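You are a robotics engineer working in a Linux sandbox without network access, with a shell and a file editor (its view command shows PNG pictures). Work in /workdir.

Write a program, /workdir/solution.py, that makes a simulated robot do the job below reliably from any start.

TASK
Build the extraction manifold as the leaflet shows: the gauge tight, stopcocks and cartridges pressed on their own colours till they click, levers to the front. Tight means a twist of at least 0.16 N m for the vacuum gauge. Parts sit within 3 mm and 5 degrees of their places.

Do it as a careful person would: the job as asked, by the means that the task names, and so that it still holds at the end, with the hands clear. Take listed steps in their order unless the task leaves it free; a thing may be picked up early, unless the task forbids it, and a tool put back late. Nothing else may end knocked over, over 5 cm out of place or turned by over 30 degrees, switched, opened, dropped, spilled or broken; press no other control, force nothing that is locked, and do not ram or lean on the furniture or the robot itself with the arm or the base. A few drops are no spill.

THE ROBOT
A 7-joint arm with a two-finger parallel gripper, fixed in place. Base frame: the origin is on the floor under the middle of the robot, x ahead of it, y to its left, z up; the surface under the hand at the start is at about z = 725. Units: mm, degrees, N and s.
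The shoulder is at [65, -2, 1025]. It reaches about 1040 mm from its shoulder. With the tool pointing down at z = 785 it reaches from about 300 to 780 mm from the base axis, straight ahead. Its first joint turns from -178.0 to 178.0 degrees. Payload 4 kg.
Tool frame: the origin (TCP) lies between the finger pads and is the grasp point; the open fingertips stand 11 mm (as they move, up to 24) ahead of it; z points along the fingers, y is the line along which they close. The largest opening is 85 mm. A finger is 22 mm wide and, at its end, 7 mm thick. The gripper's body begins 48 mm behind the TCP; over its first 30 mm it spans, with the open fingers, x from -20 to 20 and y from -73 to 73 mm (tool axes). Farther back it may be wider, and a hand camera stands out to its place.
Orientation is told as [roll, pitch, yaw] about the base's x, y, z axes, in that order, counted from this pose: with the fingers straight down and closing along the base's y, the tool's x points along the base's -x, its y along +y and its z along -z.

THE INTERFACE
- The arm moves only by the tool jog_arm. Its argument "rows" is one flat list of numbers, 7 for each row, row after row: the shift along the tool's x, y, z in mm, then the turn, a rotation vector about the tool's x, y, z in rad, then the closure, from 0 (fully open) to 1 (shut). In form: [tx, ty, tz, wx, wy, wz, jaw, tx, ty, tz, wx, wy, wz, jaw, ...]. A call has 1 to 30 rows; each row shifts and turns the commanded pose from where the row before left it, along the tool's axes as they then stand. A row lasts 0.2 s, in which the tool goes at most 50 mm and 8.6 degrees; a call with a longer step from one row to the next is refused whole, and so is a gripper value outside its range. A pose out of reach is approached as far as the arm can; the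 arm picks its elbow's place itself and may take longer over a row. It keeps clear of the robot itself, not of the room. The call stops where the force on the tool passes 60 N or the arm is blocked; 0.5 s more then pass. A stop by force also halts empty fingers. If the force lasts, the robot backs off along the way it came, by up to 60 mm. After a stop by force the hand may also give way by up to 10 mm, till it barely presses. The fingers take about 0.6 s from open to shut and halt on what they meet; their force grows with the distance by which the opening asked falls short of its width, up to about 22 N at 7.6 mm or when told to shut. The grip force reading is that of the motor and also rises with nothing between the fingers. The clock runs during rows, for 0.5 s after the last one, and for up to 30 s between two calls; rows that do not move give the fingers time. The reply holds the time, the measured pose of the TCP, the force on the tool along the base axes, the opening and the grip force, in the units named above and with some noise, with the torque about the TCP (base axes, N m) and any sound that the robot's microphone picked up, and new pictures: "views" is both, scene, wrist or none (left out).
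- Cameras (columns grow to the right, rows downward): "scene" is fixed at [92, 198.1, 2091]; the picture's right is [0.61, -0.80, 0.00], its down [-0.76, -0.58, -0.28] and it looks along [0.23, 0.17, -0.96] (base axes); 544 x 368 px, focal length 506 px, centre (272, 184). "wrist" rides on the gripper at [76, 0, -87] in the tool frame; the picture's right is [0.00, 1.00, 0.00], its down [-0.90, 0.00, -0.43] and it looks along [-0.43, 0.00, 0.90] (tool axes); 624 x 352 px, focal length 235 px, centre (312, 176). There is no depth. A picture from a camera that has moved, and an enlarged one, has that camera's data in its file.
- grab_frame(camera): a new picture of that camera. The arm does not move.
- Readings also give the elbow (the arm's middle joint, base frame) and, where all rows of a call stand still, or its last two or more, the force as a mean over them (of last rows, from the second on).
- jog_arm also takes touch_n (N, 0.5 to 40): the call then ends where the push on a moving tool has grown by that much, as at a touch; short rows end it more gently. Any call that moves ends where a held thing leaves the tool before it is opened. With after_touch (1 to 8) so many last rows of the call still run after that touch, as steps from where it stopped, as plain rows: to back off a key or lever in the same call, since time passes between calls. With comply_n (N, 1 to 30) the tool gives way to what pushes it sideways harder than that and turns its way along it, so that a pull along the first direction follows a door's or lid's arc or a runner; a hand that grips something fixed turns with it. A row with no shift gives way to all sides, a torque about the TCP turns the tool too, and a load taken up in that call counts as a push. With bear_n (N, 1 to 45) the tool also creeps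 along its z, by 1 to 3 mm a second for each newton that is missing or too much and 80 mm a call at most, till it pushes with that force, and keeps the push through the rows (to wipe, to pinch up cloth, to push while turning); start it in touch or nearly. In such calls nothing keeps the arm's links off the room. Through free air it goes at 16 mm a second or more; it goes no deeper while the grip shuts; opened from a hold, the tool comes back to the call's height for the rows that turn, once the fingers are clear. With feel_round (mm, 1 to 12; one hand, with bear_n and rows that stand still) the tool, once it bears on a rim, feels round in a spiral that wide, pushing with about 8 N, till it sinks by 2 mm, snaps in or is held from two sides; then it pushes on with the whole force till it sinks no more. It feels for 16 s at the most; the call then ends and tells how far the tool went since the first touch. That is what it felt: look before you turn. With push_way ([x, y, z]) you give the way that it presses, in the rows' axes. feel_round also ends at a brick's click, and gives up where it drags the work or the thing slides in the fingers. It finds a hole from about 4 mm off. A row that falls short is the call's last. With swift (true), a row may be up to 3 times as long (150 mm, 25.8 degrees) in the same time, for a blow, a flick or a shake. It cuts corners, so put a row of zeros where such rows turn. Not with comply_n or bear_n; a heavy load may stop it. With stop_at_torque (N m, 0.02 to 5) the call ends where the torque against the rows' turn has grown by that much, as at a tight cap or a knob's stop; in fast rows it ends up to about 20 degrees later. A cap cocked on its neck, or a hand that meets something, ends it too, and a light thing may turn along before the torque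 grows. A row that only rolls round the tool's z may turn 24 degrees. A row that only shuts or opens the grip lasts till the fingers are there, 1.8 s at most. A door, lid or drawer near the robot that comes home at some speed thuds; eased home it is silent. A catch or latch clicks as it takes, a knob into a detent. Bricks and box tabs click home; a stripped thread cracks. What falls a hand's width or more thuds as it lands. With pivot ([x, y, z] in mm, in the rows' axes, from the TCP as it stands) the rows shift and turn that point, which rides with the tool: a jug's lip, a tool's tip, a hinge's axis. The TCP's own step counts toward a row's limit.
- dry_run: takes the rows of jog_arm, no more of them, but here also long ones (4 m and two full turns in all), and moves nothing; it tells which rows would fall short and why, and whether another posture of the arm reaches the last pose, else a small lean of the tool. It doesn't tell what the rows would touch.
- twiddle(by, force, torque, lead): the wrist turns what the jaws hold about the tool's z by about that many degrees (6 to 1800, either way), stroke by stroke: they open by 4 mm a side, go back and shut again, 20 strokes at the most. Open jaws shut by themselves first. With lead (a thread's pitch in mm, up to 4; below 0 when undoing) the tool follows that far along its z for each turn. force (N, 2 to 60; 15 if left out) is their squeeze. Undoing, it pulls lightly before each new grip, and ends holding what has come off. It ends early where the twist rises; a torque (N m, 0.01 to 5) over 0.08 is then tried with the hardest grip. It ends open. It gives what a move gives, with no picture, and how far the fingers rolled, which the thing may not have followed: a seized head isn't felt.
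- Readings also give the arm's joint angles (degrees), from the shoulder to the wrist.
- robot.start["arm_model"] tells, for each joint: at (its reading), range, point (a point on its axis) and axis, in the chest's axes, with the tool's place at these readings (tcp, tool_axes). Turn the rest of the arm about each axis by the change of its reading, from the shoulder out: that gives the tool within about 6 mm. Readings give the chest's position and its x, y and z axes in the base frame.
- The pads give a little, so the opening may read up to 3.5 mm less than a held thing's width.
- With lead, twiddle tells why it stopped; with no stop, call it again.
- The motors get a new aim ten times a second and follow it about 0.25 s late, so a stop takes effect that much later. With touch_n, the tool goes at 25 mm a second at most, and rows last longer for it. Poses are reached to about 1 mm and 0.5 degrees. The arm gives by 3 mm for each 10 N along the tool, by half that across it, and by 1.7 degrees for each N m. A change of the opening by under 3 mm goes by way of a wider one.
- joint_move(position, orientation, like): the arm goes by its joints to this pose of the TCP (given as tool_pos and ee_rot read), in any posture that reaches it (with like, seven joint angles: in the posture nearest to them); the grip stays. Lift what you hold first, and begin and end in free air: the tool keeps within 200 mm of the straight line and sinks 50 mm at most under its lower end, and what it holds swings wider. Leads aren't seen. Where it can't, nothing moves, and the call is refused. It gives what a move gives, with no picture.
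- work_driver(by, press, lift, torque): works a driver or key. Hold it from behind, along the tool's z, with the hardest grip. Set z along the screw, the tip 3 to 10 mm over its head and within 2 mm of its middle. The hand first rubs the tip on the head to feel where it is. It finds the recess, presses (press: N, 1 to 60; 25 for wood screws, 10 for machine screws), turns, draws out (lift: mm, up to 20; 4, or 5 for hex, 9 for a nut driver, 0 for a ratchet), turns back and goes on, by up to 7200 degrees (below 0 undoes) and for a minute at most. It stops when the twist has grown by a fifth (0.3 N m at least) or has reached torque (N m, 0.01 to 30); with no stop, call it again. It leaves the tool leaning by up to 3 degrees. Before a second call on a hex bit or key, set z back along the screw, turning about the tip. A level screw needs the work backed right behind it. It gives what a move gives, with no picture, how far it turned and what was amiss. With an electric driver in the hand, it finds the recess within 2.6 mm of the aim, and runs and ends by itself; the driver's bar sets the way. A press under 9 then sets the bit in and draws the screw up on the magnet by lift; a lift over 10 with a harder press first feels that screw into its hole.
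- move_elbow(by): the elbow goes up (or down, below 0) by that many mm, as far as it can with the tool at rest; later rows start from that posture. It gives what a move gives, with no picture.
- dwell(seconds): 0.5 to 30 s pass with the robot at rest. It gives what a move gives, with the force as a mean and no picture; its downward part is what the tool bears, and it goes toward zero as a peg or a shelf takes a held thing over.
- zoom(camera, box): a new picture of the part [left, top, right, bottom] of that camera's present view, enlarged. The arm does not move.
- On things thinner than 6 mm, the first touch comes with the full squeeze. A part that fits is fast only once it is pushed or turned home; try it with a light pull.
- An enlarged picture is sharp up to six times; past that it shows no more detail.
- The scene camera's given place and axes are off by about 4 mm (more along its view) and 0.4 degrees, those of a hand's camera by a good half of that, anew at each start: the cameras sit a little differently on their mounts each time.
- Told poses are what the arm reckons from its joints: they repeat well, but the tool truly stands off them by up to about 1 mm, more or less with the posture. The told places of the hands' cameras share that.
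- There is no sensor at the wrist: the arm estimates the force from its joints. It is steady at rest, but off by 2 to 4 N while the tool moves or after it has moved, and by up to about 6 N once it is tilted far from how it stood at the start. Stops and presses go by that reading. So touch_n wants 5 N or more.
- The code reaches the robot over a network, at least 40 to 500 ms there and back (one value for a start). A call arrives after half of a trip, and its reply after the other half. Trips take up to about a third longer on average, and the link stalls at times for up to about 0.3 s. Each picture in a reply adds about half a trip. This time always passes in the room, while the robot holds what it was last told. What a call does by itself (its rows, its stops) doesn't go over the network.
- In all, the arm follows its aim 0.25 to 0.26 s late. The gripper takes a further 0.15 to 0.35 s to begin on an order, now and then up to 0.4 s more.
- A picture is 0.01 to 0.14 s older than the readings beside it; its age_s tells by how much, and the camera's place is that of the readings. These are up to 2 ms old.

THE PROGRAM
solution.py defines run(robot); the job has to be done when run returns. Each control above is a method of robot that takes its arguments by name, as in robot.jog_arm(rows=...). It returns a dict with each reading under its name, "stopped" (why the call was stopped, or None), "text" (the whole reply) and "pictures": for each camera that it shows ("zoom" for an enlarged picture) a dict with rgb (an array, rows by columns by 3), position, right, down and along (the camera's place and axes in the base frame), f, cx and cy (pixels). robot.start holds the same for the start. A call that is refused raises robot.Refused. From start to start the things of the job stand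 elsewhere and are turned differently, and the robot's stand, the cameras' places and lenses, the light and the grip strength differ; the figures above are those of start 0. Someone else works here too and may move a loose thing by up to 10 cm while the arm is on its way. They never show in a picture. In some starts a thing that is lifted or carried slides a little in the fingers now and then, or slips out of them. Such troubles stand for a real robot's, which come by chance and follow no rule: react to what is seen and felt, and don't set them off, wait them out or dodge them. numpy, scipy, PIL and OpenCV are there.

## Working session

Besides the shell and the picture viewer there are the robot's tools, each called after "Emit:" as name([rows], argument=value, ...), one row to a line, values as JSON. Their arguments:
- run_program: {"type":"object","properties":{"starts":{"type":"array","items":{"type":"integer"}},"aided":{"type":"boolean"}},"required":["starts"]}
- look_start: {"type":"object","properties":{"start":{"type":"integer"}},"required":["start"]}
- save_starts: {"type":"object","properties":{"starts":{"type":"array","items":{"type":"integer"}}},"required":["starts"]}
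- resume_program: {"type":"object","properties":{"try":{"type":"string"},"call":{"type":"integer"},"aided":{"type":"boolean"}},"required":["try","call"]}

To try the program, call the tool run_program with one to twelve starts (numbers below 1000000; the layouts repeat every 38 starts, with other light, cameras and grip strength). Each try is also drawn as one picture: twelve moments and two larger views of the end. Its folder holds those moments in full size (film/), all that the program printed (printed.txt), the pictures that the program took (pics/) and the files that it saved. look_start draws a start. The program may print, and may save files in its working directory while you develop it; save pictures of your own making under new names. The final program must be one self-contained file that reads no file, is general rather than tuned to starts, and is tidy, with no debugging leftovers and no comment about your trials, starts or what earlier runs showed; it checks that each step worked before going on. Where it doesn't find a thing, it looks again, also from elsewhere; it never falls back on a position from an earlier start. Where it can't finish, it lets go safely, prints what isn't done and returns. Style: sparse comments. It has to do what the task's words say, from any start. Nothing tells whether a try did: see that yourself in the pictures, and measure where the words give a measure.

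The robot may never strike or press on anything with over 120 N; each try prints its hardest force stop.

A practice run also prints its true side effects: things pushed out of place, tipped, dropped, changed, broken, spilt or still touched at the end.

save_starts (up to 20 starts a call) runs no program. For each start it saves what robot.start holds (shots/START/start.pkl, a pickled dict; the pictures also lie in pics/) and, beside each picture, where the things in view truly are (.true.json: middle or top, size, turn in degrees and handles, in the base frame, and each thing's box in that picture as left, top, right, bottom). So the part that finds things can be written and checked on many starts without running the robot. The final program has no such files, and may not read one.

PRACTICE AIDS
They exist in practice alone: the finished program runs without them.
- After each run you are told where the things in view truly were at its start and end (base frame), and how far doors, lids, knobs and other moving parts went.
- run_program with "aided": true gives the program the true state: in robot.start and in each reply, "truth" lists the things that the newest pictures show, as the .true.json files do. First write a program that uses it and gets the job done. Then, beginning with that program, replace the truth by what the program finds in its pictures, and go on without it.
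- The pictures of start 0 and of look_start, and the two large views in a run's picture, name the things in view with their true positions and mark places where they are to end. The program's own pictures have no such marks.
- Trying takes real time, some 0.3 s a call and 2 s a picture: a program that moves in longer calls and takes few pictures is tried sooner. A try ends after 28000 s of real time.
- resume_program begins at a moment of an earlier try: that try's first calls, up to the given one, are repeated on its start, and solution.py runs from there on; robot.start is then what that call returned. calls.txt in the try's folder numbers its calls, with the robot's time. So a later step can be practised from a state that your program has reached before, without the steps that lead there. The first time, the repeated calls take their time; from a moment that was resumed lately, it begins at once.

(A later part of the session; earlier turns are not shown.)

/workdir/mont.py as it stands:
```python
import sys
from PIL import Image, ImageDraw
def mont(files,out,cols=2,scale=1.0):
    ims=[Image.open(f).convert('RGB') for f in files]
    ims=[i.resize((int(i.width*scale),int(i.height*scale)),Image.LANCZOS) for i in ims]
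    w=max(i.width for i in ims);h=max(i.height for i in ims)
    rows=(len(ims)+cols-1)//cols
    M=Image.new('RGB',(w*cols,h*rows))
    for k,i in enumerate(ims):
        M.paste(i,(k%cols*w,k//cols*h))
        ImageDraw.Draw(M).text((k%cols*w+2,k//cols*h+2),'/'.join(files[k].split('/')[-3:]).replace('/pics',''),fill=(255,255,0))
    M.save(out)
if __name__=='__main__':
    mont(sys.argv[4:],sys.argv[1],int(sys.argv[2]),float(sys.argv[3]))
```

```bash
cd /workdir && d=$(ls -d runs/*|tail -1); cut -c1-230 $d/log.txt | tr -s ' '; cat $d/printed.txt | cut -c1-400 | tail -20
```

```text
=== camera check at call 0 real 0
 fit1 tank_outline recognise<survey share 0.94 d[-0.73 0.06 -1.18 -0. -0. 1.65] -> [490.93 -44.08 723.82 -2.35 0. ]
 fit2 tray_outline recognise<survey share 0.73 d[ 1.67 1.4 -3.39 0. 0. 1.44] -> [ 406.23 -228.7 721.61 -82.56 0. ]
 fit3 tray_marks recognise<survey share 0.06 d[-0. -0. -0. 0. -0. -0.] -> [ 406.23 -228.7 721.61 -82.56 0. ]
 fit4 tray_marks recognise<survey share 0.25 d[ 0. -0. -0. 0. -0. -0.] -> [ 414.16 -227.67 721.61 97.44 0. ]
 fit5 rack_outline recognise<survey share 0.88 d[ 0.38 -1.1 -0.58 -0. 0. 1.77] -> [ 428.2 142.88 724.42 -174.23 0. ]
 fit6 stand_outline recognise<survey share 0.83 d[-3.03 2.38 5.21 0. -0. 0.34] -> [445.91 335.89 730.21 52.34 0. ]
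 fit7 lid_outline recognise<survey share 0.94 d[-1.59 1.57 -2.72 -0. -0. 1.76] -> [589.28 158.34 722.28 -90.24 0. ]
#7 8.1 12 travel<travel [516.1,-45.0,940.1] [0.2,0.0,59.2] F[-2.1,1.2,-1.5] M0.2 w85.2 j24,94,-104 
 fit8 tank_outline sight<calibrate share 0.92 d[-1.42 3.09 -0.84 0. -0. 0.16] -> [489.64 -40.93 724.16 -2.19 0. ]
#10 12.8 19 travel<travel [514.8,-41.7,938.5] [0.1,-0.1,174.1] F[0.0,0.7,-0.7] M0.14 w85.2 j-3,94,-2 
 fit9 tank_outline sight<calibrate share 1.00 d[-7.01 1.33 -0.14 0. -0. -0.04] -> [482.69 -39.34 724.02 -2.23 0. ]
#13 17.5 19 travel<travel [507.6,-39.8,938.6] [0.2,0.1,-70.8] F[0.4,-0.1,-1.3] M0.07 w85.2 j-31,94,100 
 fit10 tank_outline sight<calibrate share 0.25 d[ 1.81 0.69 0.28 0. -0. -0.13] -> [484.52 -38.72 724.31 -2.36 0. ]
 fit11 tank_outline recognise<sight share 0.96 d[-0.96 0.54 0.35 -0. -0. 1.65] -> [484.27 -46.23 724.38 -2.35 0. ]
 fit12 tank_outline recognise<sight share 0.61 d[-0.7 2.04 0.32 -0. 0. 1.66] -> [509.63 -47.25 724.34 -2.34 0. ]
 fit13 tank_outline calibrate<calibrate share 0.43 d[-4.44 -3.84 18.39 0.51 0.39 0.43] -> [479.68 -49.89 743.39 -1.92 0.64]
 fit14 tank_outline calibrate<calibrate share 1.00 d[-1.84 6.86 -0.98 -0.01 -0.03 0.1 ] -> [482.71 -39.3 724.02 -2.25 0.03]
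 fit15 tank_outline calibrate<calibrate share 0.95 d[ 0.11 -0.43 -0.73 -0.23 -0.2 0.12] -> [484.36 -46.67 724.27 -2.23 0.31]
=== tray at call 16 real 18
#17 25.1 30 travel<travel [438.7,-193.6,895.7] [0.1,0.2,57.3] F[0.1,0.0,-1.4] M0.11 w85.2 j27,104,-81 
#18 27.6 10 travel<travel [424.4,-226.3,886.6] [-0.2,0.1,7.7] F[0.6,1.4,-0.6] M0.25 w85.2 j40,105,-117 
 fit16 tray_outline sight<read_tray share 0.36 d[ 2.93 -0.35 -0.55 -0. -0. 0.09] -> [ 414.12 -224.72 724.45 97.53 0. ]
 fit17 tray_outline recognise<sight share 0.89 d[-0.99 1.06 -0.46 0. -0. 1.54] -> [ 400.11 -226.57 724.54 -82.46 0. ]
 fit18 tray_outline recognise<sight share 0.71 d[-0.23 1.15 -0.44 -0. 0. 1.54] -> [ 408.04 -225.52 724.56 97.54 0. ]
 fit19 tray_marks recognise<sight share 0.72 d[-0. -0. -0. 0. -0. 0.] -> [ 400.11 -226.57 724.54 -82.46 0. ]
 fit20 tray_marks recognise<sight share 0.22 d[ 0. -0. -0. 0. 0. 0.] -> [ 408.04 -225.52 724.54 97.54 0. ]
#21 34.1 27 travel<travel [390.1,-227.9,886.6] [0.2,0.0,-172.5] F[0.6,0.9,-2.2] M0.1 w85.2 j-6,109,39 
 fit21 tray_outline sight<read_tray share 0.64 d[ 0.36 0.02 0.04 0. -0. -0.04] -> [ 400.18 -226.93 724.59 -82.51 0. ]
 fit22 tray_outline recognise<sight share 0.82 d[ 0.36 0.07 0.07 0. -0. -2.47] -> [ 400.25 -226.91 724.61 -82.47 0. ]
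 fit23 tray_outline recognise<sight share 0.69 d[ 0.6 -0.64 0.14 -0. 0. -2.47] -> [ 408.14 -225.87 724.69 97.53 0. ]
 fit24 tray_marks recognise<sight share 0.69 d[-0. 0. -0. -0. -0. -0.] -> [ 400.25 -226.91 724.61 -82.47 0. ]
 fit25 tray_marks recognise<sight share 0.16 d[ 0. 0. 0. -0. 0. 0.] -> [ 408.18 -225.87 724.61 97.53 0. ]
 fit26 stopcock_outline read_tray<g share 0.81 d[-0.16 -0.23 -0. -0. 0. 0. ] -> [ 344.16 -170.62 744.61 -82.47 0. ]
 fit27 lever_outline lever<read_tray share 0.65 d[ 0. -0. 0. 0. 0. 0.48] -> [ 344.16 -170.62 744.61 -101.5 0. ]
 fit28 stopcock_outline read_tray<g share 0.73 d[-0.2 -0.42 -0. -0. 0. 0. ] -> [ 349.47 -212.24 744.61 -82.47 0. ]
 fit29 lever_outline lever<read_tray share 0.62 d[ 0. 0. -0. -0. 0. -0.11] -> [ 349.47 -212.24 744.61 -93.08 0. ]
 fit30 stopcock_outline read_tray<g share 0.84 d[ 0.04 -0.37 -0. -0. -0. 0. ] -> [ 355.05 -254.11 744.61 -82.47 0. ]
 fit31 lever_outline lever<read_tray share 0.69 d[-0. -0. 0. 0. -0. 0.26] -> [ 355.05 -254.11 744.61 -67.21 0. ]
 fit32 stopcock_outline read_tray<g share 0.70 d[ 0.24 -0.56 -0. -0. -0. 0. ] -> [ 360.39 -295.97 744.61 -82.47 0. ]
 fit33 lever_outline lever<read_tray share 0.58 d[-0. -0. 0. 0. -0. 0.39] -> [ 360.39 -295.97 744.61 -52.08 0. ]
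=== gauge at call 24 real 28
#25 37.5 8 travel<travel [453.6,-220.3,829.8] [0.1,-0.2,-142.3] F[-0.3,2.2,-0.7] M0.23 w52.0 j-12,103,58 
 fit34 tray_outline sight<pick share 0.69 d[-0.54 -0.6 -0.76 0. -0. -0.02] -> [ 399.58 -226.46 723.85 -82.5 0. ]
 fit35 tray_outline recognise<sight share 0.86 d[ 1.79 -3.21 -0.5 0. -0. 1.5 ] -> [ 399.74 -226.53 724.11 -82.5 0. ]
 fit36 tray_outline recognise<sight share 0.86 d[-0.18 2.02 -0.52 0. -0. 1.5 ] -> [ 399.73 -226.53 724.1 -82.5 0. ]
 fit37 tray_marks recognise<sight share 0.85 d[-0. 0. -0. -0. -0. -0.] -> [ 399.74 -226.53 724.11 -82.5 0. ]
 fit38 tray_marks recognise<sight share 0.12 d[-0. 0. 0. -0. -0. 0.] -> [ 407.67 -225.48 724.11 97.5 0. ]
 fit39 above pick<fit_gauge share 0.95 d[ 0.43 -0.11 0. -0. -0. -0. ] -> [ 453.22 -219.91 743.11 -82.5 0. ]
#29 39.1 2 pick<fit_gauge [453.8,-220.1,804.7] [0.0,0.0,-142.4] F[-2.2,2.4,0.7] M0.21 w52.0 j-11,104,57 
#30 40.5 4 align<pick [453.5,-220.0,801.8] [0.0,0.2,-142.4] F[-0.9,-1.3,-0.1] M0.2 w52.0 j-11,104,57 
#31 42.5 7 pick<fit_gauge {'touch_n': 9} [453.1,-220.1,786.9] [0.0,0.2,-142.4] F[-0.6,1.0,0.3] M0.15 w52.0 j-11,105,57 
#32 44.4 2 grip<pick [453.0,-220.1,786.9] [-0.1,0.2,-142.4] F[-0.7,0.5,-0.1] M0.1 w39.6 j-11,105,57 
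#33 45.4 2 pick<fit_gauge [452.7,-220.0,801.7] [0.0,0.2,-142.4] F[-1.4,0.3,-2.5] M0.0 w39.6 j-11,104,57 
#34 49.8 19 travel<travel [632.4,-48.5,886.9] [-0.1,0.4,-45.1] F[-2.1,1.5,-2.4] M0.19 w39.6 j-37,70,121 
 fit40 tank_outline sight<bring share 0.98 d[-0.02 0.01 0.41 -0. -0. -0.06] -> [485.66 -42.36 725.4 -2.31 0. ]
 fit41 gauge_outline check_hold<check_hold share 0.82 d[-0.32 0.12 0.71 -0.22 0.65 -0. ] -> [631.7 -48.21 843.83 14.8 0.75]
 HOLD gauge tip moved [ 0.27 -0.22 -0.71] turn [0.68 0.13 0. ] mid [631.89 -48.14 859.83] tilt 0.8 truth ([631.0, -48.0, 860.0], 15.0, 1, [844.0, 876.0])
#37 51.9 6 lower<fit_gauge [631.8,-49.1,817.2] [0.4,0.2,-44.6] F[-1.0,1.4,-1.0] M0.26 w39.6 j-35,75,119 
#38 53.5 5 align<lower [631.7,-49.3,813.1] [0.4,0.2,-44.7] F[-0.5,1.6,-1.0] M0.15 w39.6 j-35,75,119 
#39 54.9 4 align<lower [631.4,-48.4,813.4] [0.9,0.0,-44.7] F[0.6,0.5,-2.1] M0.24 w39.6 j-35,76,119 
#40 56.3 4 align<lower [632.3,-49.2,813.3] [0.4,0.2,-45.2] F[-1.3,0.6,-1.6] M0.24 w39.6 j-35,75,118 
#41 57.7 4 align<lower [631.8,-48.4,814.1] [0.2,-0.3,-44.7] F[0.2,1.0,-1.9] M0.21 w39.6 j-35,76,118 
#42 61.0 14 lower<fit_gauge {'touch_n': 7} [631.9,-48.8,805.0] [0.6,-0.1,-44.6] F[-1.3,-0.1,0.9] M0.17 w39.6 j-34,76,118 stopped in row 14: the force on the tool changed by as much as was asked; the commanded pose now lies on the 
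#43 62.0 2 press<fit_gauge {'bear_n': 4} [631.9,-48.8,805.0] [0.6,-0.1,-44.6] F[-1.3,0.5,3.0] M0.2 w39.6 j-34,76,118 
#44 71.8 30 turn<fit_gauge {'stop_at_torque': 0.25} [631.7,-46.7,804.1] [0.4,-0.1,82.2] F[0.2,1.4,2.0] M0.24 w39.6 j24,77,-77 
#45 73.6 6 turn<fit_gauge {'stop_at_torque': 0.25} [632.2,-47.2,803.9] [0.4,-0.2,35.5] F[-0.6,-0.7,-0.2] M0.14 w39.6 j35,77,-117 
#46 75.0 2 grip<fit_gauge [631.9,-47.1,803.6] [0.4,-0.2,35.1] F[-0.4,-1.4,-0.9] M0.04 w50.4 j35,78,-117 
#47 81.6 30 turn<fit_gauge [630.9,-48.7,803.2] [0.7,0.0,-91.2] F[-0.9,0.9,-0.8] M0.14 w50.4 j-23,77,78 
#48 83.4 6 turn<fit_gauge [631.3,-48.8,802.5] [0.8,-0.1,-44.5] F[-0.6,-0.3,-1.5] M0.14 w50.4 j-34,77,118 
#49 84.8 4 align<fit_gauge [631.5,-47.8,800.7] [-0.1,0.1,-44.6] F[-1.5,1.0,0.5] M0.14 w50.4 j-34,76,118 
#50 86.7 2 grip<fit_gauge [631.4,-47.9,801.0] [-0.1,0.1,-44.6] F[-1.2,0.9,-0.5] M0.15 w40.0 j-34,76,118 
#51 87.7 2 press<fit_gauge {'bear_n': 4} [631.4,-47.9,800.9] [-0.1,0.1,-44.6] F[-3.6,1.2,5.7] M0.12 w40.0 j-34,76,118 
#52 95.5 30 turn<fit_gauge {'stop_at_torque': 0.25} [631.3,-47.8,800.2] [-0.3,0.2,81.9] F[-2.9,2.6,4.2] M0.18 w40.0 j25,78,-77 
#53 97.2 6 turn<fit_gauge {'stop_at_torque': 0.25} [631.3,-47.8,800.0] [-0.2,0.1,35.4] F[-0.8,2.8,4.2] M0.24 w40.0 j36,78,-116 
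#54 99.1 2 grip<fit_gauge [631.3,-47.8,800.0] [-0.2,0.1,35.4] F[-0.9,1.8,-0.8] M0.24 w50.4 j36,78,-116 
#55 105.7 30 turn<fit_gauge [630.8,-47.4,797.0] [0.1,0.0,-91.2] F[-1.2,2.1,-2.2] M0.15 w50.8 j-23,76,78 
#56 107.5 6 turn<fit_gauge [630.9,-47.6,796.3] [0.1,0.2,-44.7] F[-0.6,2.3,-1.3] M0.23 w50.8 j-34,76,118 
#57 109.1 5 align<fit_gauge [631.9,-48.2,792.7] [0.1,0.1,-44.7] F[-0.7,1.0,-1.0] M0.18 w50.8 j-34,76,118 
#58 111.0 2 grip<fit_gauge [631.9,-48.3,793.1] [0.1,0.1,-44.7] F[-0.8,0.8,-1.0] M0.16 w39.6 j-34,76,118 
#59 112.0 2 press<fit_gauge {'bear_n': 4} [631.9,-48.3,793.1] [0.1,0.1,-44.7] F[-3.3,1.6,6.2] M0.16 w39.6 j-34,76,118 
#60 113.5 30 turn<fit_gauge {'stop_at_torque': 0.25} [631.8,-49.1,792.8] [-0.4,0.4,-67.5] F[-0.6,-1.3,-0.5] M0.25 w39.6 j-28,75,99 stopped in row 5: the torque grew by the amount asked; the commanded pose is now the measured one
#61 115.3 6 turn<fit_gauge [631.8,-49.1,792.8] [-0.5,0.5,-70.3] F[-0.6,0.3,0.7] M0.3 w39.6 j-28,75,97 
#62 117.1 6 turn<fit_gauge [631.8,-49.3,792.8] [-0.6,1.0,-72.5] F[0.8,-0.1,-2.9] M0.67 w39.6 j-27,75,95 
#63 118.5 2 grip<release [632.4,-49.2,794.0] [-0.5,0.2,-73.5] F[2.1,0.4,2.3] M0.3 w52.0 j-27,75,94 
#64 119.5 2 release<fit_gauge [630.9,-48.7,808.1] [-0.3,0.2,-73.6] F[-1.1,1.7,-2.6] M0.01 w52.0 j-27,75,94 
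#65 120.8 4 release<fit_gauge [630.9,-48.2,858.1] [-0.2,0.2,-73.6] F[-1.4,0.7,-1.8] M0.05 w52.0 j-28,73,95 
=== rack at call 65 real 87
#66 127.1 28 travel<travel [429.1,145.0,848.8] [0.0,0.1,95.5] F[-0.6,1.6,-0.3] M0.21 w30.0 j20,113,-92 
 fit42 rack_outline sight<pick share 0.49 d[ 1.63 -1.38 2.67 -0. -0. 0.12] -> [ 426.44 144.09 727.67 -174.11 0. ]
 fit43 rack_outline recognise<sight share 0.82 d[-1.1 -0.75 0.84 0. -0. 1.91] -> [422.16 144.55 725.84 5.91 0. ]
 fit44 rack_outline recognise<sight share 0.80 d[ 4.12 1.11 0.88 0. -0. -2.05] -> [422.13 144.55 725.88 5.95 0. ]
#69 128.6 2 pick<fit_rack [423.5,145.4,825.7] [0.1,0.2,95.5] F[-0.9,-0.4,-1.9] M0.39 w30.0 j19,115,-91 
#70 130.0 4 align<pick [422.7,145.5,823.8] [0.0,0.1,95.5] F[0.6,1.8,-0.8] M0.22 w30.0 j19,115,-91 
#71 131.4 4 align<pick [422.8,145.5,823.9] [0.0,0.1,96.0] F[0.1,1.2,-0.7] M0.25 w30.0 j19,115,-90 
#72 132.8 4 align<pick [421.9,145.1,824.0] [0.0,0.1,96.0] F[0.5,1.8,-0.5] M0.26 w30.0 j19,116,-90 
#73 135.5 11 pick<fit_rack {'touch_n': 9} [421.7,144.4,799.0] [0.0,0.1,96.0] F[-0.1,2.1,0.0] M0.17 w30.0 j17,117,-89 
#74 136.9 2 grip<pick [421.6,144.4,799.1] [-0.4,-0.1,96.0] F[0.4,2.0,-1.3] M0.24 w16.0 j17,117,-88 
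#75 138.1 3 pick<fit_rack [421.5,144.1,819.5] [-0.4,-0.1,96.0] F[-0.4,-0.5,-2.5] M-0.02 w16.0 j18,116,-90 
#76 140.9 11 travel<travel [485.1,-42.0,922.4] [-0.5,-0.2,88.0] F[-0.3,1.1,-2.1] M0.32 w16.0 j28,102,-72 
 fit45 tank_outline sight<bring share 0.88 d[-1.16 -0.1 0.09 -0. -0. -0.17] -> [484.5 -42.41 725.48 -2.48 0. ]
 fit46 rack_outline check_hold<check_hold share 0.69 d[ 0.34 1.06 -0.21 2.55 0.12 -0.06] -> [485.37 -42.84 848.92 177.85 2.46]
 HOLD rack tip moved [1.06 0.34 0.21] turn [0.11 2.55 0.04] mid [485.29 -41.32 884.39] tilt 2.5 truth ([485.0, -42.0, 884.0], 178.0, 0, [848.0, 919.0])
#79 142.3 2 lower<fit_rack [484.6,-44.8,900.3] [-0.3,-2.7,87.5] F[-1.4,1.9,-2.6] M0.25 w16.0 j26,104,-68 
#80 143.9 5 align<lower [484.6,-44.9,895.0] [-0.3,-2.7,87.5] F[-1.0,-0.7,-0.4] M0.19 w16.0 j26,104,-68 
#81 149.9 27 lower<fit_rack {'touch_n': 7} [485.3,-44.5,812.8] [-0.2,-2.7,88.0] F[0.3,1.4,0.6] M0.16 w16.0 j22,109,-62 stopped in row 27: the force on the tool changed by as much as was asked; the commanded pose now lies on the r
!!! rack Trouble("it doesn't go down into the tank") [('fit_rack', 1001)]
 TRUTH [([485.0, -43.0, 774.0], 177.0, 2, [738.0, 811.0])]
END real 104
Traceback (most recent call last):
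  File "solution.py", line 1157, in run
    try: _run(s)
         ~~~~^^^
  File "solution.py", line 1075, in run
    step()
    ~~~~^^
  File "solution.py", line 1145, in g
    try: return f()
                ~^^
  File "solution.py", line 1001, in fit_rack
    raise Trouble("it doesn't go down into the tank")
<run_path>.Trouble: it doesn't go down into the tank
```

View /workdir/runs/009_start6/film.png

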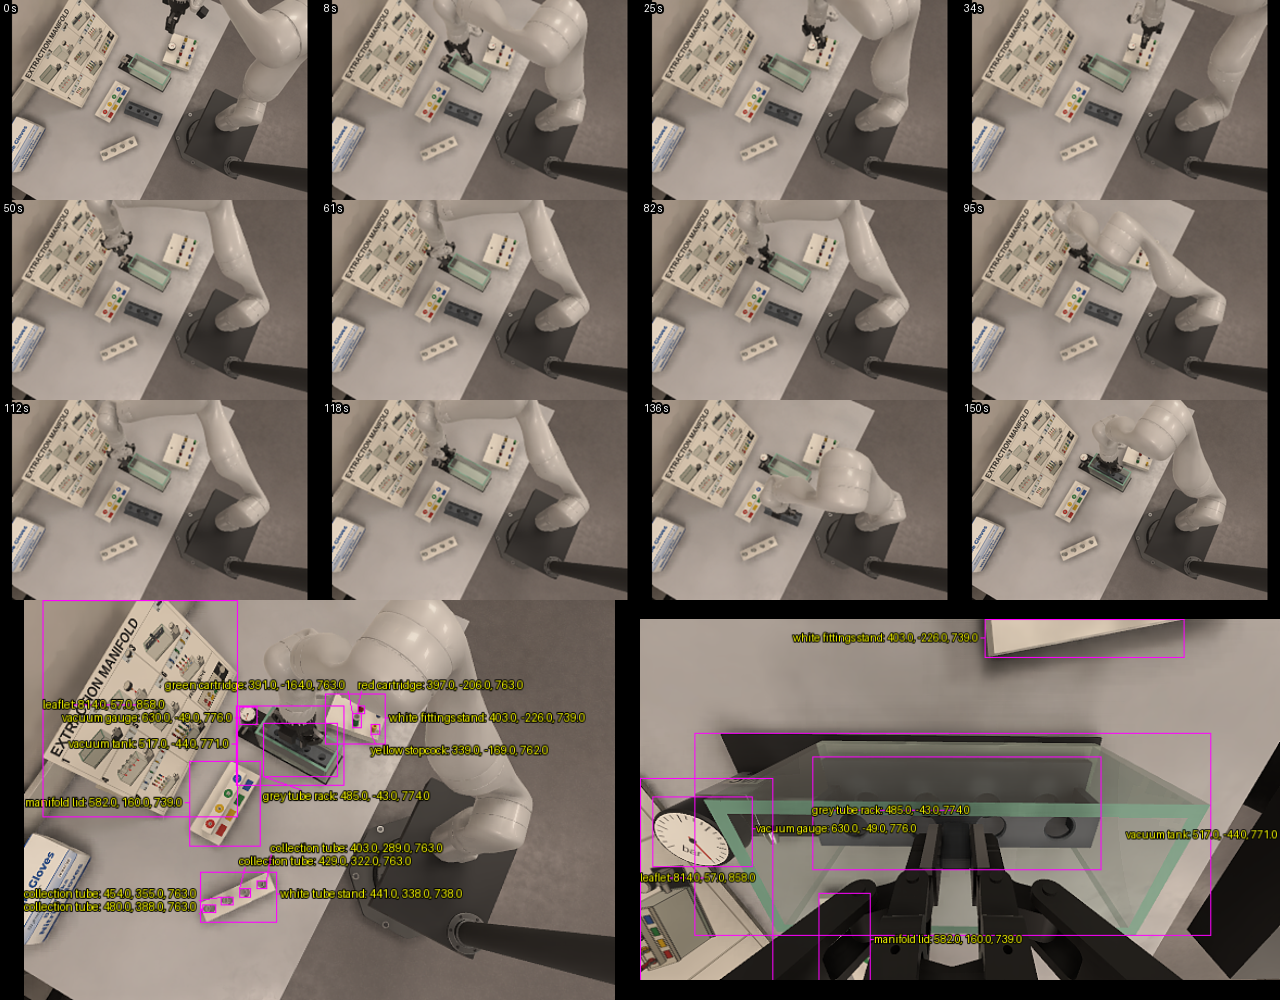

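```bash
cd /workdir && for r in 007 008; do echo == $r; cut -c1-210 runs/${r}_start5/printed.txt | tr -s ' ' | tail -42; done
```

```text
== 007
 0.0 [ 35.1 457.8 1013.9] [-0.07 -0.35 -0.37 -0. 0.02 -0.03] [ 0.07 -0.35 0.38] 0.035
jog_arm [330. 450. 950.] 1.83 None clock: 3.4 | tool_pos: [330.3, 450.0, 949.6] | ee_rot: [-0.3, -0.3, -110.1] | force: [-1.0, 3.1, -0.1] | moment: [-0.6, -0.15, -0.06] | gripper_width: 85.0 | grip_force: 0.0 |
 3.4 [330.3 450. 949.6] [-0.86 -0.12 -0.33 0.01 0.05 0.02] [-0.41 -0.76 0.34] 0.047
Traceback (most recent call last):
 File "solution.py", line 457, in run
 show(robot.grab_frame(camera='wrist'),'wrist')
 ~~~~^^^^^^^^^^^^^^^^^^^^^^^^^^^^^^^^^^^^^^^^^^
 File "solution.py", line 451, in show
 T=np.eye(4);T[:3,:3]=Rotation.from_euler('xyz',r['ee_rot'],degrees=True).as_matrix()@np.diag([-1,1,-1]);T[:3,3]=r['tool_pos']
 ~^^^^^^^^^^
KeyError: 'ee_rot'
== 008
 4.3 [329.9 450.1 949.9] [-0.96 -0.14 -0.18 -0.01 0.06 -0.06] [-0.46 -0.85 0.19] 0.024
 6.8 [329.9 450.1 949.9] [-0.97 -0.13 -0.09 -0.01 0.05 0.03] [-0.45 -0.86 0.1 ] 0.04
 7.6 [329.9 450.1 949.9] [-0.97 -0.14 -0.09 -0.01 0.05 0.03] [-0.46 -0.86 0.1 ] 0.031
jog_arm [330. 450. 950.] 1.6 None clock: 10.7 | tool_pos: [330.7, 449.9, 950.1] | ee_rot: [0.3, -0.4, -19.7] | force: [-0.2, 1.7, 1.7] | moment: [-0.28, -0.05, 0.03] | gripper_width: 85.0 | grip_force: 0.1 | jo
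 10.7 [330.7 449.9 950.1] [ 0.14 -0.36 -0.15 -0.06 0.07 -0.07] [-0.26 -0.29 0.14] 0.041
 11.6 [330.5 450.1 950. ] [ 0.13 -0.39 -0.13 -0.03 0.08 -0. ] [-0.26 -0.33 0.13] 0.031
 14.1 [330.5 450.1 950. ] [ 0.13 -0.39 -0.13 -0.03 0.08 -0. ] [-0.26 -0.33 0.13] 0.027
 14.9 [330.5 450.1 950. ] [ 0.13 -0.4 -0.13 -0.03 0.08 0. ] [-0.26 -0.33 0.13] 0.037
jog_arm [330. 450. 950.] 2.38 None clock: 19.5 | tool_pos: [329.2, 450.0, 949.8] | ee_rot: [-0.2, 0.0, -170.2] | force: [-0.6, 2.2, -0.7] | moment: [-0.25, -0.11, 0.0] | gripper_width: 85.0 | grip_force: 0.1 | 
 19.5 [329.2 450. 949.8] [-0.51 0.12 -0.05 0.02 0.04 -0.01] [-0.48 -0.21 0.05] 0.03
 20.4 [329.7 449.5 949.9] [-0.56 0.11 0.01 0.03 0.01 -0.01] [-0.54 -0.2 -0.01] 0.02
 22.9 [329.7 449.5 949.9] [-0.56 0.1 0.01 0.04 0.01 -0.01] [-0.53 -0.19 -0.01] 0.046
 23.7 [329.7 449.5 949.9] [-0.56 0.1 0.01 0.04 0.01 -0.01] [-0.53 -0.19 -0.01] 0.037
jog_arm [550. 200. 900.] 1.27 None clock: 26.0 | tool_pos: [551.2, 199.8, 899.9] | ee_rot: [-0.3, 0.0, -109.7] | force: [0.8, 2.5, -2.6] | moment: [-0.26, 0.23, -0.07] | gripper_width: 85.0 | grip_force: 0.0 | 
 26.0 [551.2 199.8 899.9] [-0.79 -0.16 0.06 0.04 0.05 0.02] [-0.42 -0.69 -0.06] 0.026
 26.9 [550.9 199.7 899.9] [-0.8 -0.21 0.08 0.06 0.08 -0.05] [-0.47 -0.68 -0.08] 0.05
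 29.4 [550.9 199.7 899.9] [-0.76 -0.13 0.08 0.07 0.09 -0.04] [-0.39 -0.67 -0.08] 0.052
 30.3 [550.9 199.7 899.9] [-0.76 -0.13 0.08 0.07 0.09 -0.04] [-0.39 -0.67 -0.08] 0.039
jog_arm [ 50. 650. 900.] 1.79 None clock: 34.2 | tool_pos: [51.6, 652.8, 896.2] | ee_rot: [0.3, -0.2, -110.2] | force: [-1.1, -0.9, -1.8] | moment: [0.21, -0.03, -0.13] | gripper_width: 85.0 | grip_force: 0.1 |
 34.2 [ 51.6 652.8 896.2] [-0.72 -0.13 -0.12 0.01 0.03 -0.03] [-0.37 -0.63 0.12] 0.02
 35.0 [ 51.8 652.7 896. ] [-0.79 -0.41 -0.06 0.02 0.08 0.01] [-0.66 -0.6 0.07] 0.021
 37.5 [ 51.8 652.7 896. ] [-0.79 -0.4 -0.07 0.01 0.07 0.01] [-0.65 -0.61 0.07] 0.036
 38.4 [ 51.8 652.7 896. ] [-0.79 -0.4 -0.07 0.01 0.07 0.01] [-0.65 -0.6 0.07] 0.027
dict_keys(['stopped', 'text', '3.52 times; it has an f, cx and cy of its own', 'truth', 'pictures'])
[0, 0, 100, 100] (352, 624, 3) 825.9 1098.2 619.5
[10.3, 20.7, 114.3, 79.4] (352, 624, 3) 1406.9 1809.3 931.3
-20 is not a number from 0 to 624
700 is not a number from 0 to 624
[0, 0, 624, 100] (352, 624, 3) 234.6 312.0 176.0
would fall short: row 1 (row 1: joint 4, 6 at its end (1 is at the shoulder); short by 141.0 mm and 0.0 degrees; no clear posture reaches the last pose from here; it does with the tool turned by [27.0, 13.0, 0.
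clock: 40.8
tool_pos: [51.6, 652.6, 896.2]
ee_rot: [0.2, -0.1, -110.2]
force: [-0.5, -0.4, -2.2]
moment: [-0.08, -0.12, 0.01]
gripper_width: 85.0
grip_force: 0.0
joint angles: [95.9, 55.2, 15.1, 46.3, -12.4, 79.8, -15.1]
elbow: [29.9, 344.9, 1263.0]
out of reach, approached as far as the arm can: row 1
chest position: [-0.2, -0.1, 1024.8]
chest axes: [[1.0, 0.0, 0.0], [0.0, 1.0, 0.0], [0.0, 0.0, 1.0]]
```

```bash
cd /workdir && python3 mont.py tmp/m.png 2 1 runs/009_start6/fit046.jpg runs/009_start6/fit043.jpg runs/009_start6/fit002.jpg runs/009_start6/fit021.jpg
```

```text
(no output)
```

View /workdir/tmp/m.png

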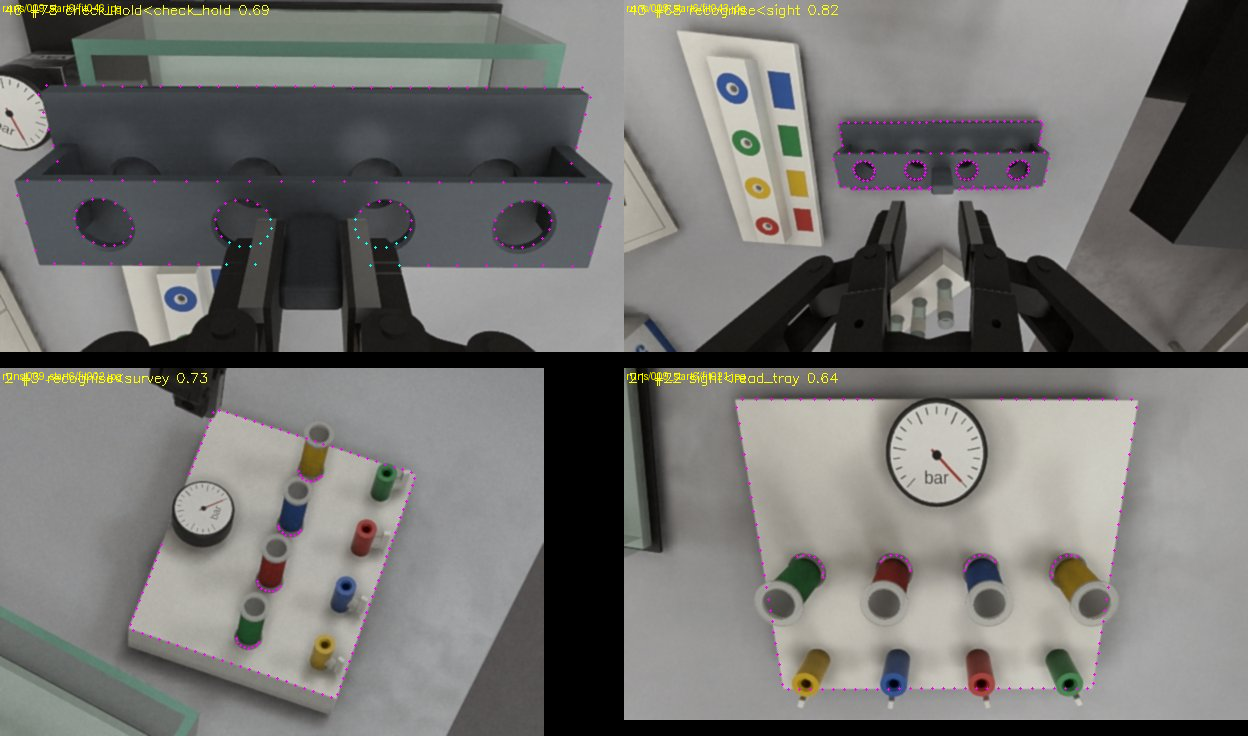

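```bash
cd /workdir && for r in 005 006; do echo == $r; cut -c1-230 runs/${r}_start5/printed.txt | tr -s ' ' | sed 's/tool_pos://; s/ee_rot://; s/gripper_width/w/; s/jog_arm //' | tail -26; done; tail -30 runs/006_start5/solution.py
```

```text
== 005
1.21 None clock: 252.5 |  [473.3, 405.8, 802.6] |  [0.0, 0.1, -52.5] | force: [-0.7, -1.4, 2.4] | moment: [-0.15, -0.15, 0.06] | w: 39.9 | grip_force: 33.1 | joint angles: [51.2, 50.4, 13.2, 75
[{'name': 'vacuum tank', 'centre': [368.0, 447.0, 771.0], 'size': [266.0, 88.0, 93.0], 'yaw': -21.0, 'tilt': 0, 'foot_top_z': [725.0, 818.0]}, {'name': 'vacuum gauge', 'centre': [474.0, 407.0, 778.0], 'size': [40.0, 40.0, 32.0], '
1.18 None clock: 254.1 |  [473.2, 405.9, 802.5] |  [-0.1, -0.3, -81.1] | force: [-0.8, -1.8, 5.0] | moment: [-0.11, -0.17, -0.05] | w: 39.9 | grip_force: 32.7 | joint angles: [54.7, 51.1, 19.6,
[{'name': 'vacuum tank', 'centre': [368.0, 447.0, 771.0], 'size': [266.0, 88.0, 93.0], 'yaw': -21.0, 'tilt': 0, 'foot_top_z': [725.0, 818.0]}, {'name': 'vacuum gauge', 'centre': [474.0, 407.0, 778.0], 'size': [40.0, 40.0, 32.0], '
1.18 None clock: 255.7 |  [473.1, 406.0, 802.4] |  [0.0, -0.3, -109.7] | force: [0.1, -1.6, 5.6] | moment: [-0.29, 0.14, 0.12] | w: 39.9 | grip_force: 32.8 | joint angles: [57.7, 52.0, 25.7, 75
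[{'name': 'vacuum tank', 'centre': [368.0, 447.0, 771.0], 'size': [266.0, 88.0, 93.0], 'yaw': -21.0, 'tilt': 0, 'foot_top_z': [725.0, 818.0]}, {'name': 'vacuum gauge', 'centre': [474.0, 407.0, 778.0], 'size': [40.0, 40.0, 32.0], '
1.21 None clock: 257.3 |  [473.1, 406.0, 802.3] |  [0.1, -0.3, -138.4] | force: [-0.9, -0.6, 2.9] | moment: [-0.17, 0.02, 0.09] | w: 39.9 | grip_force: 32.8 | joint angles: [60.5, 53.0, 31.6, 7
[{'name': 'vacuum tank', 'centre': [368.0, 447.0, 771.0], 'size': [266.0, 88.0, 93.0], 'yaw': -21.0, 'tilt': 0, 'foot_top_z': [725.0, 818.0]}, {'name': 'vacuum gauge', 'centre': [474.0, 407.0, 778.0], 'size': [40.0, 40.0, 32.0], '
1.32 None clock: 258.9 |  [473.1, 406.1, 802.3] |  [0.1, -0.2, -167.0] | force: [-2.4, -2.4, 4.4] | moment: [-0.26, -0.08, -0.06] | w: 39.9 | grip_force: 32.7 | joint angles: [63.1, 54.3, 37.3,
[{'name': 'vacuum tank', 'centre': [368.0, 447.0, 771.0], 'size': [266.0, 88.0, 93.0], 'yaw': -21.0, 'tilt': 0, 'foot_top_z': [725.0, 818.0]}, {'name': 'vacuum gauge', 'centre': [474.0, 407.0, 777.0], 'size': [40.0, 40.0, 32.0], '
1.24 None clock: 260.5 |  [473.1, 406.2, 802.2] |  [0.1, -0.2, 164.4] | force: [-1.6, -0.8, 3.2] | moment: [-0.29, -0.13, 0.04] | w: 39.9 | grip_force: 32.9 | joint angles: [65.6, 55.8, 42.7, 7
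[{'name': 'vacuum tank', 'centre': [368.0, 447.0, 771.0], 'size': [266.0, 88.0, 93.0], 'yaw': -21.0, 'tilt': 0, 'foot_top_z': [725.0, 818.0]}, {'name': 'vacuum gauge', 'centre': [474.0, 407.0, 777.0], 'size': [40.0, 40.0, 32.0], '
1.3 None clock: 262.1 |  [473.2, 406.3, 802.1] |  [0.1, -0.1, 135.8] | force: [1.4, 0.8, 4.6] | moment: [-0.16, 0.14, -0.01] | w: 39.9 | grip_force: 32.7 | joint angles: [67.8, 57.4, 47.9, 76.3
[{'name': 'vacuum tank', 'centre': [368.0, 447.0, 771.0], 'size': [266.0, 88.0, 93.0], 'yaw': -21.0, 'tilt': 0, 'foot_top_z': [725.0, 818.0]}, {'name': 'vacuum gauge', 'centre': [474.0, 407.0, 777.0], 'size': [40.0, 40.0, 32.0], '
1.22 None clock: 263.8 |  [473.5, 406.2, 802.1] |  [0.2, 0.0, 106.9] | force: [-0.4, 0.5, 5.1] | moment: [-0.11, -0.17, 0.07] | w: 39.9 | grip_force: 32.9 | joint angles: [69.6, 59.2, 52.8, 76.
[{'name': 'vacuum tank', 'centre': [368.0, 447.0, 771.0], 'size': [266.0, 88.0, 93.0], 'yaw': -21.0, 'tilt': 0, 'foot_top_z': [725.0, 818.0]}, {'name': 'vacuum gauge', 'centre': [474.0, 407.0, 777.0], 'size': [40.0, 40.0, 32.0], '
1.41 None clock: 265.4 |  [473.6, 406.3, 802.1] |  [0.1, 0.2, 78.2] | force: [-1.3, 0.2, 4.8] | moment: [-0.2, -0.12, -0.1] | w: 39.9 | grip_force: 32.6 | joint angles: [71.2, 61.0, 57.3, 76.2,
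[{'name': 'vacuum tank', 'centre': [368.0, 447.0, 771.0], 'size': [266.0, 88.0, 93.0], 'yaw': -21.0, 'tilt': 0, 'foot_top_z': [725.0, 818.0]}, {'name': 'vacuum gauge', 'centre': [474.0, 407.0, 777.0], 'size': [40.0, 40.0, 32.0], '
1.34 None clock: 267.2 |  [473.6, 406.3, 802.0] |  [0.1, 0.2, 49.6] | force: [-0.4, 2.1, 4.6] | moment: [-0.28, -0.26, -0.08] | w: 39.9 | grip_force: 32.9 | joint angles: [72.6, 62.7, 61.3, 76.
[{'name': 'vacuum tank', 'centre': [368.0, 447.0, 771.0], 'size': [266.0, 88.0, 93.0], 'yaw': -21.0, 'tilt': 0, 'foot_top_z': [725.0, 818.0]}, {'name': 'vacuum gauge', 'centre': [474.0, 407.0, 777.0], 'size': [40.0, 40.0, 32.0], '
twiddle 17.65 None clock: 300.1 |  [473.5, 405.7, 801.6] |  [0.1, -0.1, 49.4] | force: [-0.3, 1.6, -0.8] | mean force: [-0.12, 1.55, -0.79] | moment: [-0.24, -0.02, -0.05] | w: 58.8 | grip_force: 0.0 |
[{'name': 'vacuum tank', 'centre': [368.0, 447.0, 771.0], 'size': [266.0, 88.0, 93.0], 'yaw': -21.0, 'tilt': 0, 'foot_top_z': [725.0, 818.0]}, {'name': 'vacuum gauge', 'centre': [474.0, 407.0, 776.0], 'size': [40.0, 40.0, 32.0], '
twiddle 19.55 None clock: 333.3 |  [473.3, 406.4, 801.5] |  [-0.2, -0.2, 49.2] | force: [0.4, 2.8, -1.7] | mean force: [0.37, 3.02, -1.48] | moment: [-0.44, -0.05, -0.12] | w: 58.8 | grip_force: 0.2 | 
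[{'name': 'vacuum tank', 'centre': [368.0, 447.0, 771.0], 'size': [266.0, 88.0, 93.0], 'yaw': -21.0, 'tilt': 0, 'foot_top_z': [725.0, 818.0]}, {'name': 'vacuum gauge', 'centre': [474.0, 407.0, 774.0], 'size': [40.0, 40.0, 32.0], '
twiddle 12.02 the twist at the wrist rose to the torque asked for clock: 358.1 |  [473.5, 406.4, 802.1] |  [-0.2, 0.0, 152.7] | force: [-1.4, 1.3, -0.1] | mean force: [-1.45, 1.24, -0.33] | moment: [-0.2, -0.27, -
[{'name': 'vacuum tank', 'centre': [368.0, 447.0, 771.0], 'size': [266.0, 88.0, 93.0], 'yaw': -21.0, 'tilt': 0, 'foot_top_z': [725.0, 818.0]}, {'name': 'vacuum gauge', 'centre': [474.0, 407.0, 774.0], 'size': [40.0, 40.0, 32.0], '
== 006
152.7 -0.11 [-1.3, 1.5, -0.3] [(-21.0, [368.0, 447.0, 771.0]), (-18.0, [474.0, 407.0, 774.0])] None []
151.2 0.28 [-1.1, 0.6, 0.2] [(-21.0, [368.0, 447.0, 771.0]), (-20.0, [474.0, 407.0, 774.0])] None []
149.3 0.19 [-1.2, 0.5, 0.1] [(-21.0, [368.0, 447.0, 771.0]), (-22.0, [474.0, 407.0, 774.0])] None []
147.3 0.2 [-1.3, 0.6, -0.2] [(-21.0, [368.0, 447.0, 771.0]), (-24.0, [474.0, 407.0, 774.0])] None []
145.8 0.47 [-1.0, 1.5, -0.4] [(-21.0, [368.0, 447.0, 771.0]), (-24.0, [474.0, 407.0, 774.0])] None []
143.9 0.62 [-1.3, 1.6, -0.8] [(-21.0, [368.0, 447.0, 771.0]), (-24.0, [474.0, 407.0, 774.0])] None []
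142.3 0.69 [-1.2, 1.7, -0.7] [(-21.0, [368.0, 447.0, 771.0]), (-24.0, [474.0, 407.0, 774.0])] None []
140.2 0.73 [-1.3, 1.9, -0.4] [(-21.0, [368.0, 447.0, 771.0]), (-24.0, [474.0, 407.0, 774.0])] None []
137.7 0.62 [-0.6, 1.7, -0.1] [(-21.0, [368.0, 447.0, 771.0]), (-24.0, [474.0, 407.0, 774.0])] None []
136.0 0.79 [-0.9, 1.9, 0.4] [(-21.0, [368.0, 447.0, 771.0]), (-24.0, [474.0, 407.0, 774.0])] None []
133.7 0.62 [-0.8, 2.4, 0.2] [(-21.0, [368.0, 447.0, 771.0]), (-24.0, [474.0, 407.0, 774.0])] None []
131.7 0.54 [-0.7, 2.6, 0.2] [(-21.0, [368.0, 447.0, 771.0]), (-24.0, [474.0, 407.0, 774.0])] None []
129.8 0.53 [-1.3, 1.9, -0.1] [(-21.0, [368.0, 447.0, 771.0]), (-24.0, [474.0, 407.0, 774.0])] None []
127.5 0.46 [-0.5, 1.6, 0.1] [(-21.0, [368.0, 447.0, 771.0]), (-24.0, [474.0, 407.0, 774.0])] None []
125.3 0.39 [-0.3, 1.6, -0.4] [(-21.0, [368.0, 447.0, 771.0]), (-24.0, [474.0, 407.0, 774.0])] None []
123.5 0.5 [-0.1, 1.7, -0.4] [(-21.0, [368.0, 447.0, 771.0]), (-24.0, [474.0, 407.0, 774.0])] None []
121.7 0.56 [0.8, 2.5, -0.3] [(-21.0, [368.0, 447.0, 771.0]), (-24.0, [474.0, 407.0, 774.0])] None []
120.0 0.71 [-1.2, 3.6, -0.9] [(-21.0, [368.0, 447.0, 771.0]), (-24.0, [474.0, 407.0, 774.0])] None []
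118.0 0.62 [-1.8, 3.8, -0.4] [(-21.0, [368.0, 447.0, 771.0]), (-24.0, [474.0, 407.0, 774.0])] None []
115.8 0.57 [1.0, 1.7, -0.2] [(-21.0, [368.0, 447.0, 771.0]), (-24.0, [474.0, 407.0, 774.0])] None []
113.8 0.59 [2.2, 0.3, -0.5] [(-21.0, [368.0, 447.0, 771.0]), (-24.0, [474.0, 407.0, 774.0])] None []
111.8 0.51 [-0.1, 1.7, -0.1] [(-21.0, [368.0, 447.0, 771.0]), (-24.0, [474.0, 407.0, 774.0])] None []
109.6 0.57 [-0.7, 2.0, 0.0] [(-21.0, [368.0, 447.0, 771.0]), (-24.0, [474.0, 407.0, 774.0])] None []
107.7 0.47 [-0.9, 0.6, -0.3] [(-21.0, [368.0, 447.0, 771.0]), (-24.0, [474.0, 407.0, 774.0])] None []
105.8 0.39 [-1.3, 0.9, -1.2] [(-21.0, [368.0, 447.0, 771.0]), (-24.0, [474.0, 407.0, 774.0])] None []
103.3 0.3 [-1.3, 1.3, 0.3] [(-21.0, [368.0, 447.0, 771.0]), (-24.0, [474.0, 407.0, 774.0])] None []
        p0,Ra=s.pose(); p=np.array(p,float)
        w=Rot.from_matrix(Ra.T@R).as_rotvec()
        n=int(max(1,np.ceil(np.linalg.norm(p-p0)/step),np.ceil(np.degrees(np.linalg.norm(w))/8)))
        rows=[];Rc=Ra
        for i in range(n):
            rows+=list(Rc.T@(p-p0)/n)+list(w/n)+[s.jaw]; Rc=Rc@Rot.from_rotvec(w/n).as_matrix()
        return s.call('jog_arm',p,rows=[float(x) for x in rows],**kw)
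    def grip(s,w):
        s.jaw=float(np.clip(1-w/85,0,1))
        return s.call('jog_arm',f'grip {w}',rows=[0,0,0,0,0,0,s.jaw]*2)
    def zoom(s,cam,pt,z):
        if cam=='wrist':
            p,R=s.pose(); c=p+R@[76,0,-87]; A_=R@np.array([[0,1,0],[-.903,0,-.43],[-.43,0,.903]]).T; f,cx,cy=234.6,312,176
        else:
            d=s.r.start['pictures']['scene']; c=d['position'];A_=np.array([d['right'],d['down'],d['along']]).T;f,cx,cy=d['f'],d['cx'],d['cy']
        q=(np.array(pt)-c)@A_; u=f*q[0]/q[2]+cx;v=f*q[1]/q[2]+cy; w=cx/z;h=cy/z
        u=np.clip(u,w,2*cx-w);v=np.clip(v,h,2*cy-h)
        return s.r.zoom(camera=cam,box=[float(x) for x in (u-w,v-h,u+w,v+h)])
    def look(s,pt,yaw,d,pitch=0,zoom=2):
        R=RT(yaw,pitch)
        along=R@np.array([-.3,0,.954]); cam=np.array(pt)-d*along
        s.go(cam-R@np.array([76,0,-87]),R)
        return s.zoom('wrist',pt,zoom)
def run(robot):
    a=A(robot)
    def j(rows,**k): 
        r=robot.jog_arm(rows=[float(x) for x in np.ravel(rows)],**k); a.last=r
        print(r['ee_rot'][2],r['moment'][2],r['force'],[(t['yaw'],t['centre']) for t in r['truth'] if 'vacuum' in t['name']],r['stopped'],[ (k,r[k]) for k in r if 'sound' in k or 'hear' in k])
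    j([0]*6+[1])
    for i in range(25): j([0,0,0,0,0,np.radians(.5),1]*4)
```

```bash
cd /workdir && grep -h -o "stopped in row[^|]*" runs/*/printed.txt runs/*/calls.txt | sed 's/row [0-9]*/row N/' | sort | uniq -c | cut -c1-400; sed -n '40,44p' runs/009_start6/calls.txt | cut -c1-300; grep -h -o "| [a-z ]*:" runs/00[2-8]*/printed.txt | sort | uniq -c
```

```text
      1 stopped in row N: the force on the tool changed by as much as was asked; the commanded pose now lies on the row's line, as far along as the tool got
      1 stopped in row N: the force on the tool changed by as much as was asked; the commanded pose now lies on the row's line, as far along as the tool got clock: 249.3 
40 56.3 s jog_arm
41 57.7 s jog_arm
42 61.0 s jog_arm
43 62.0 s jog_arm
44 71.8 s jog_arm
     24 | chest axes:
     24 | chest position:
     24 | elbow:
      3 | fingers rolled:
    165 | force:
    165 | joint angles:
     21 | mean force:
    165 | moment:
      1 | stopped:
      3 | strokes:
```

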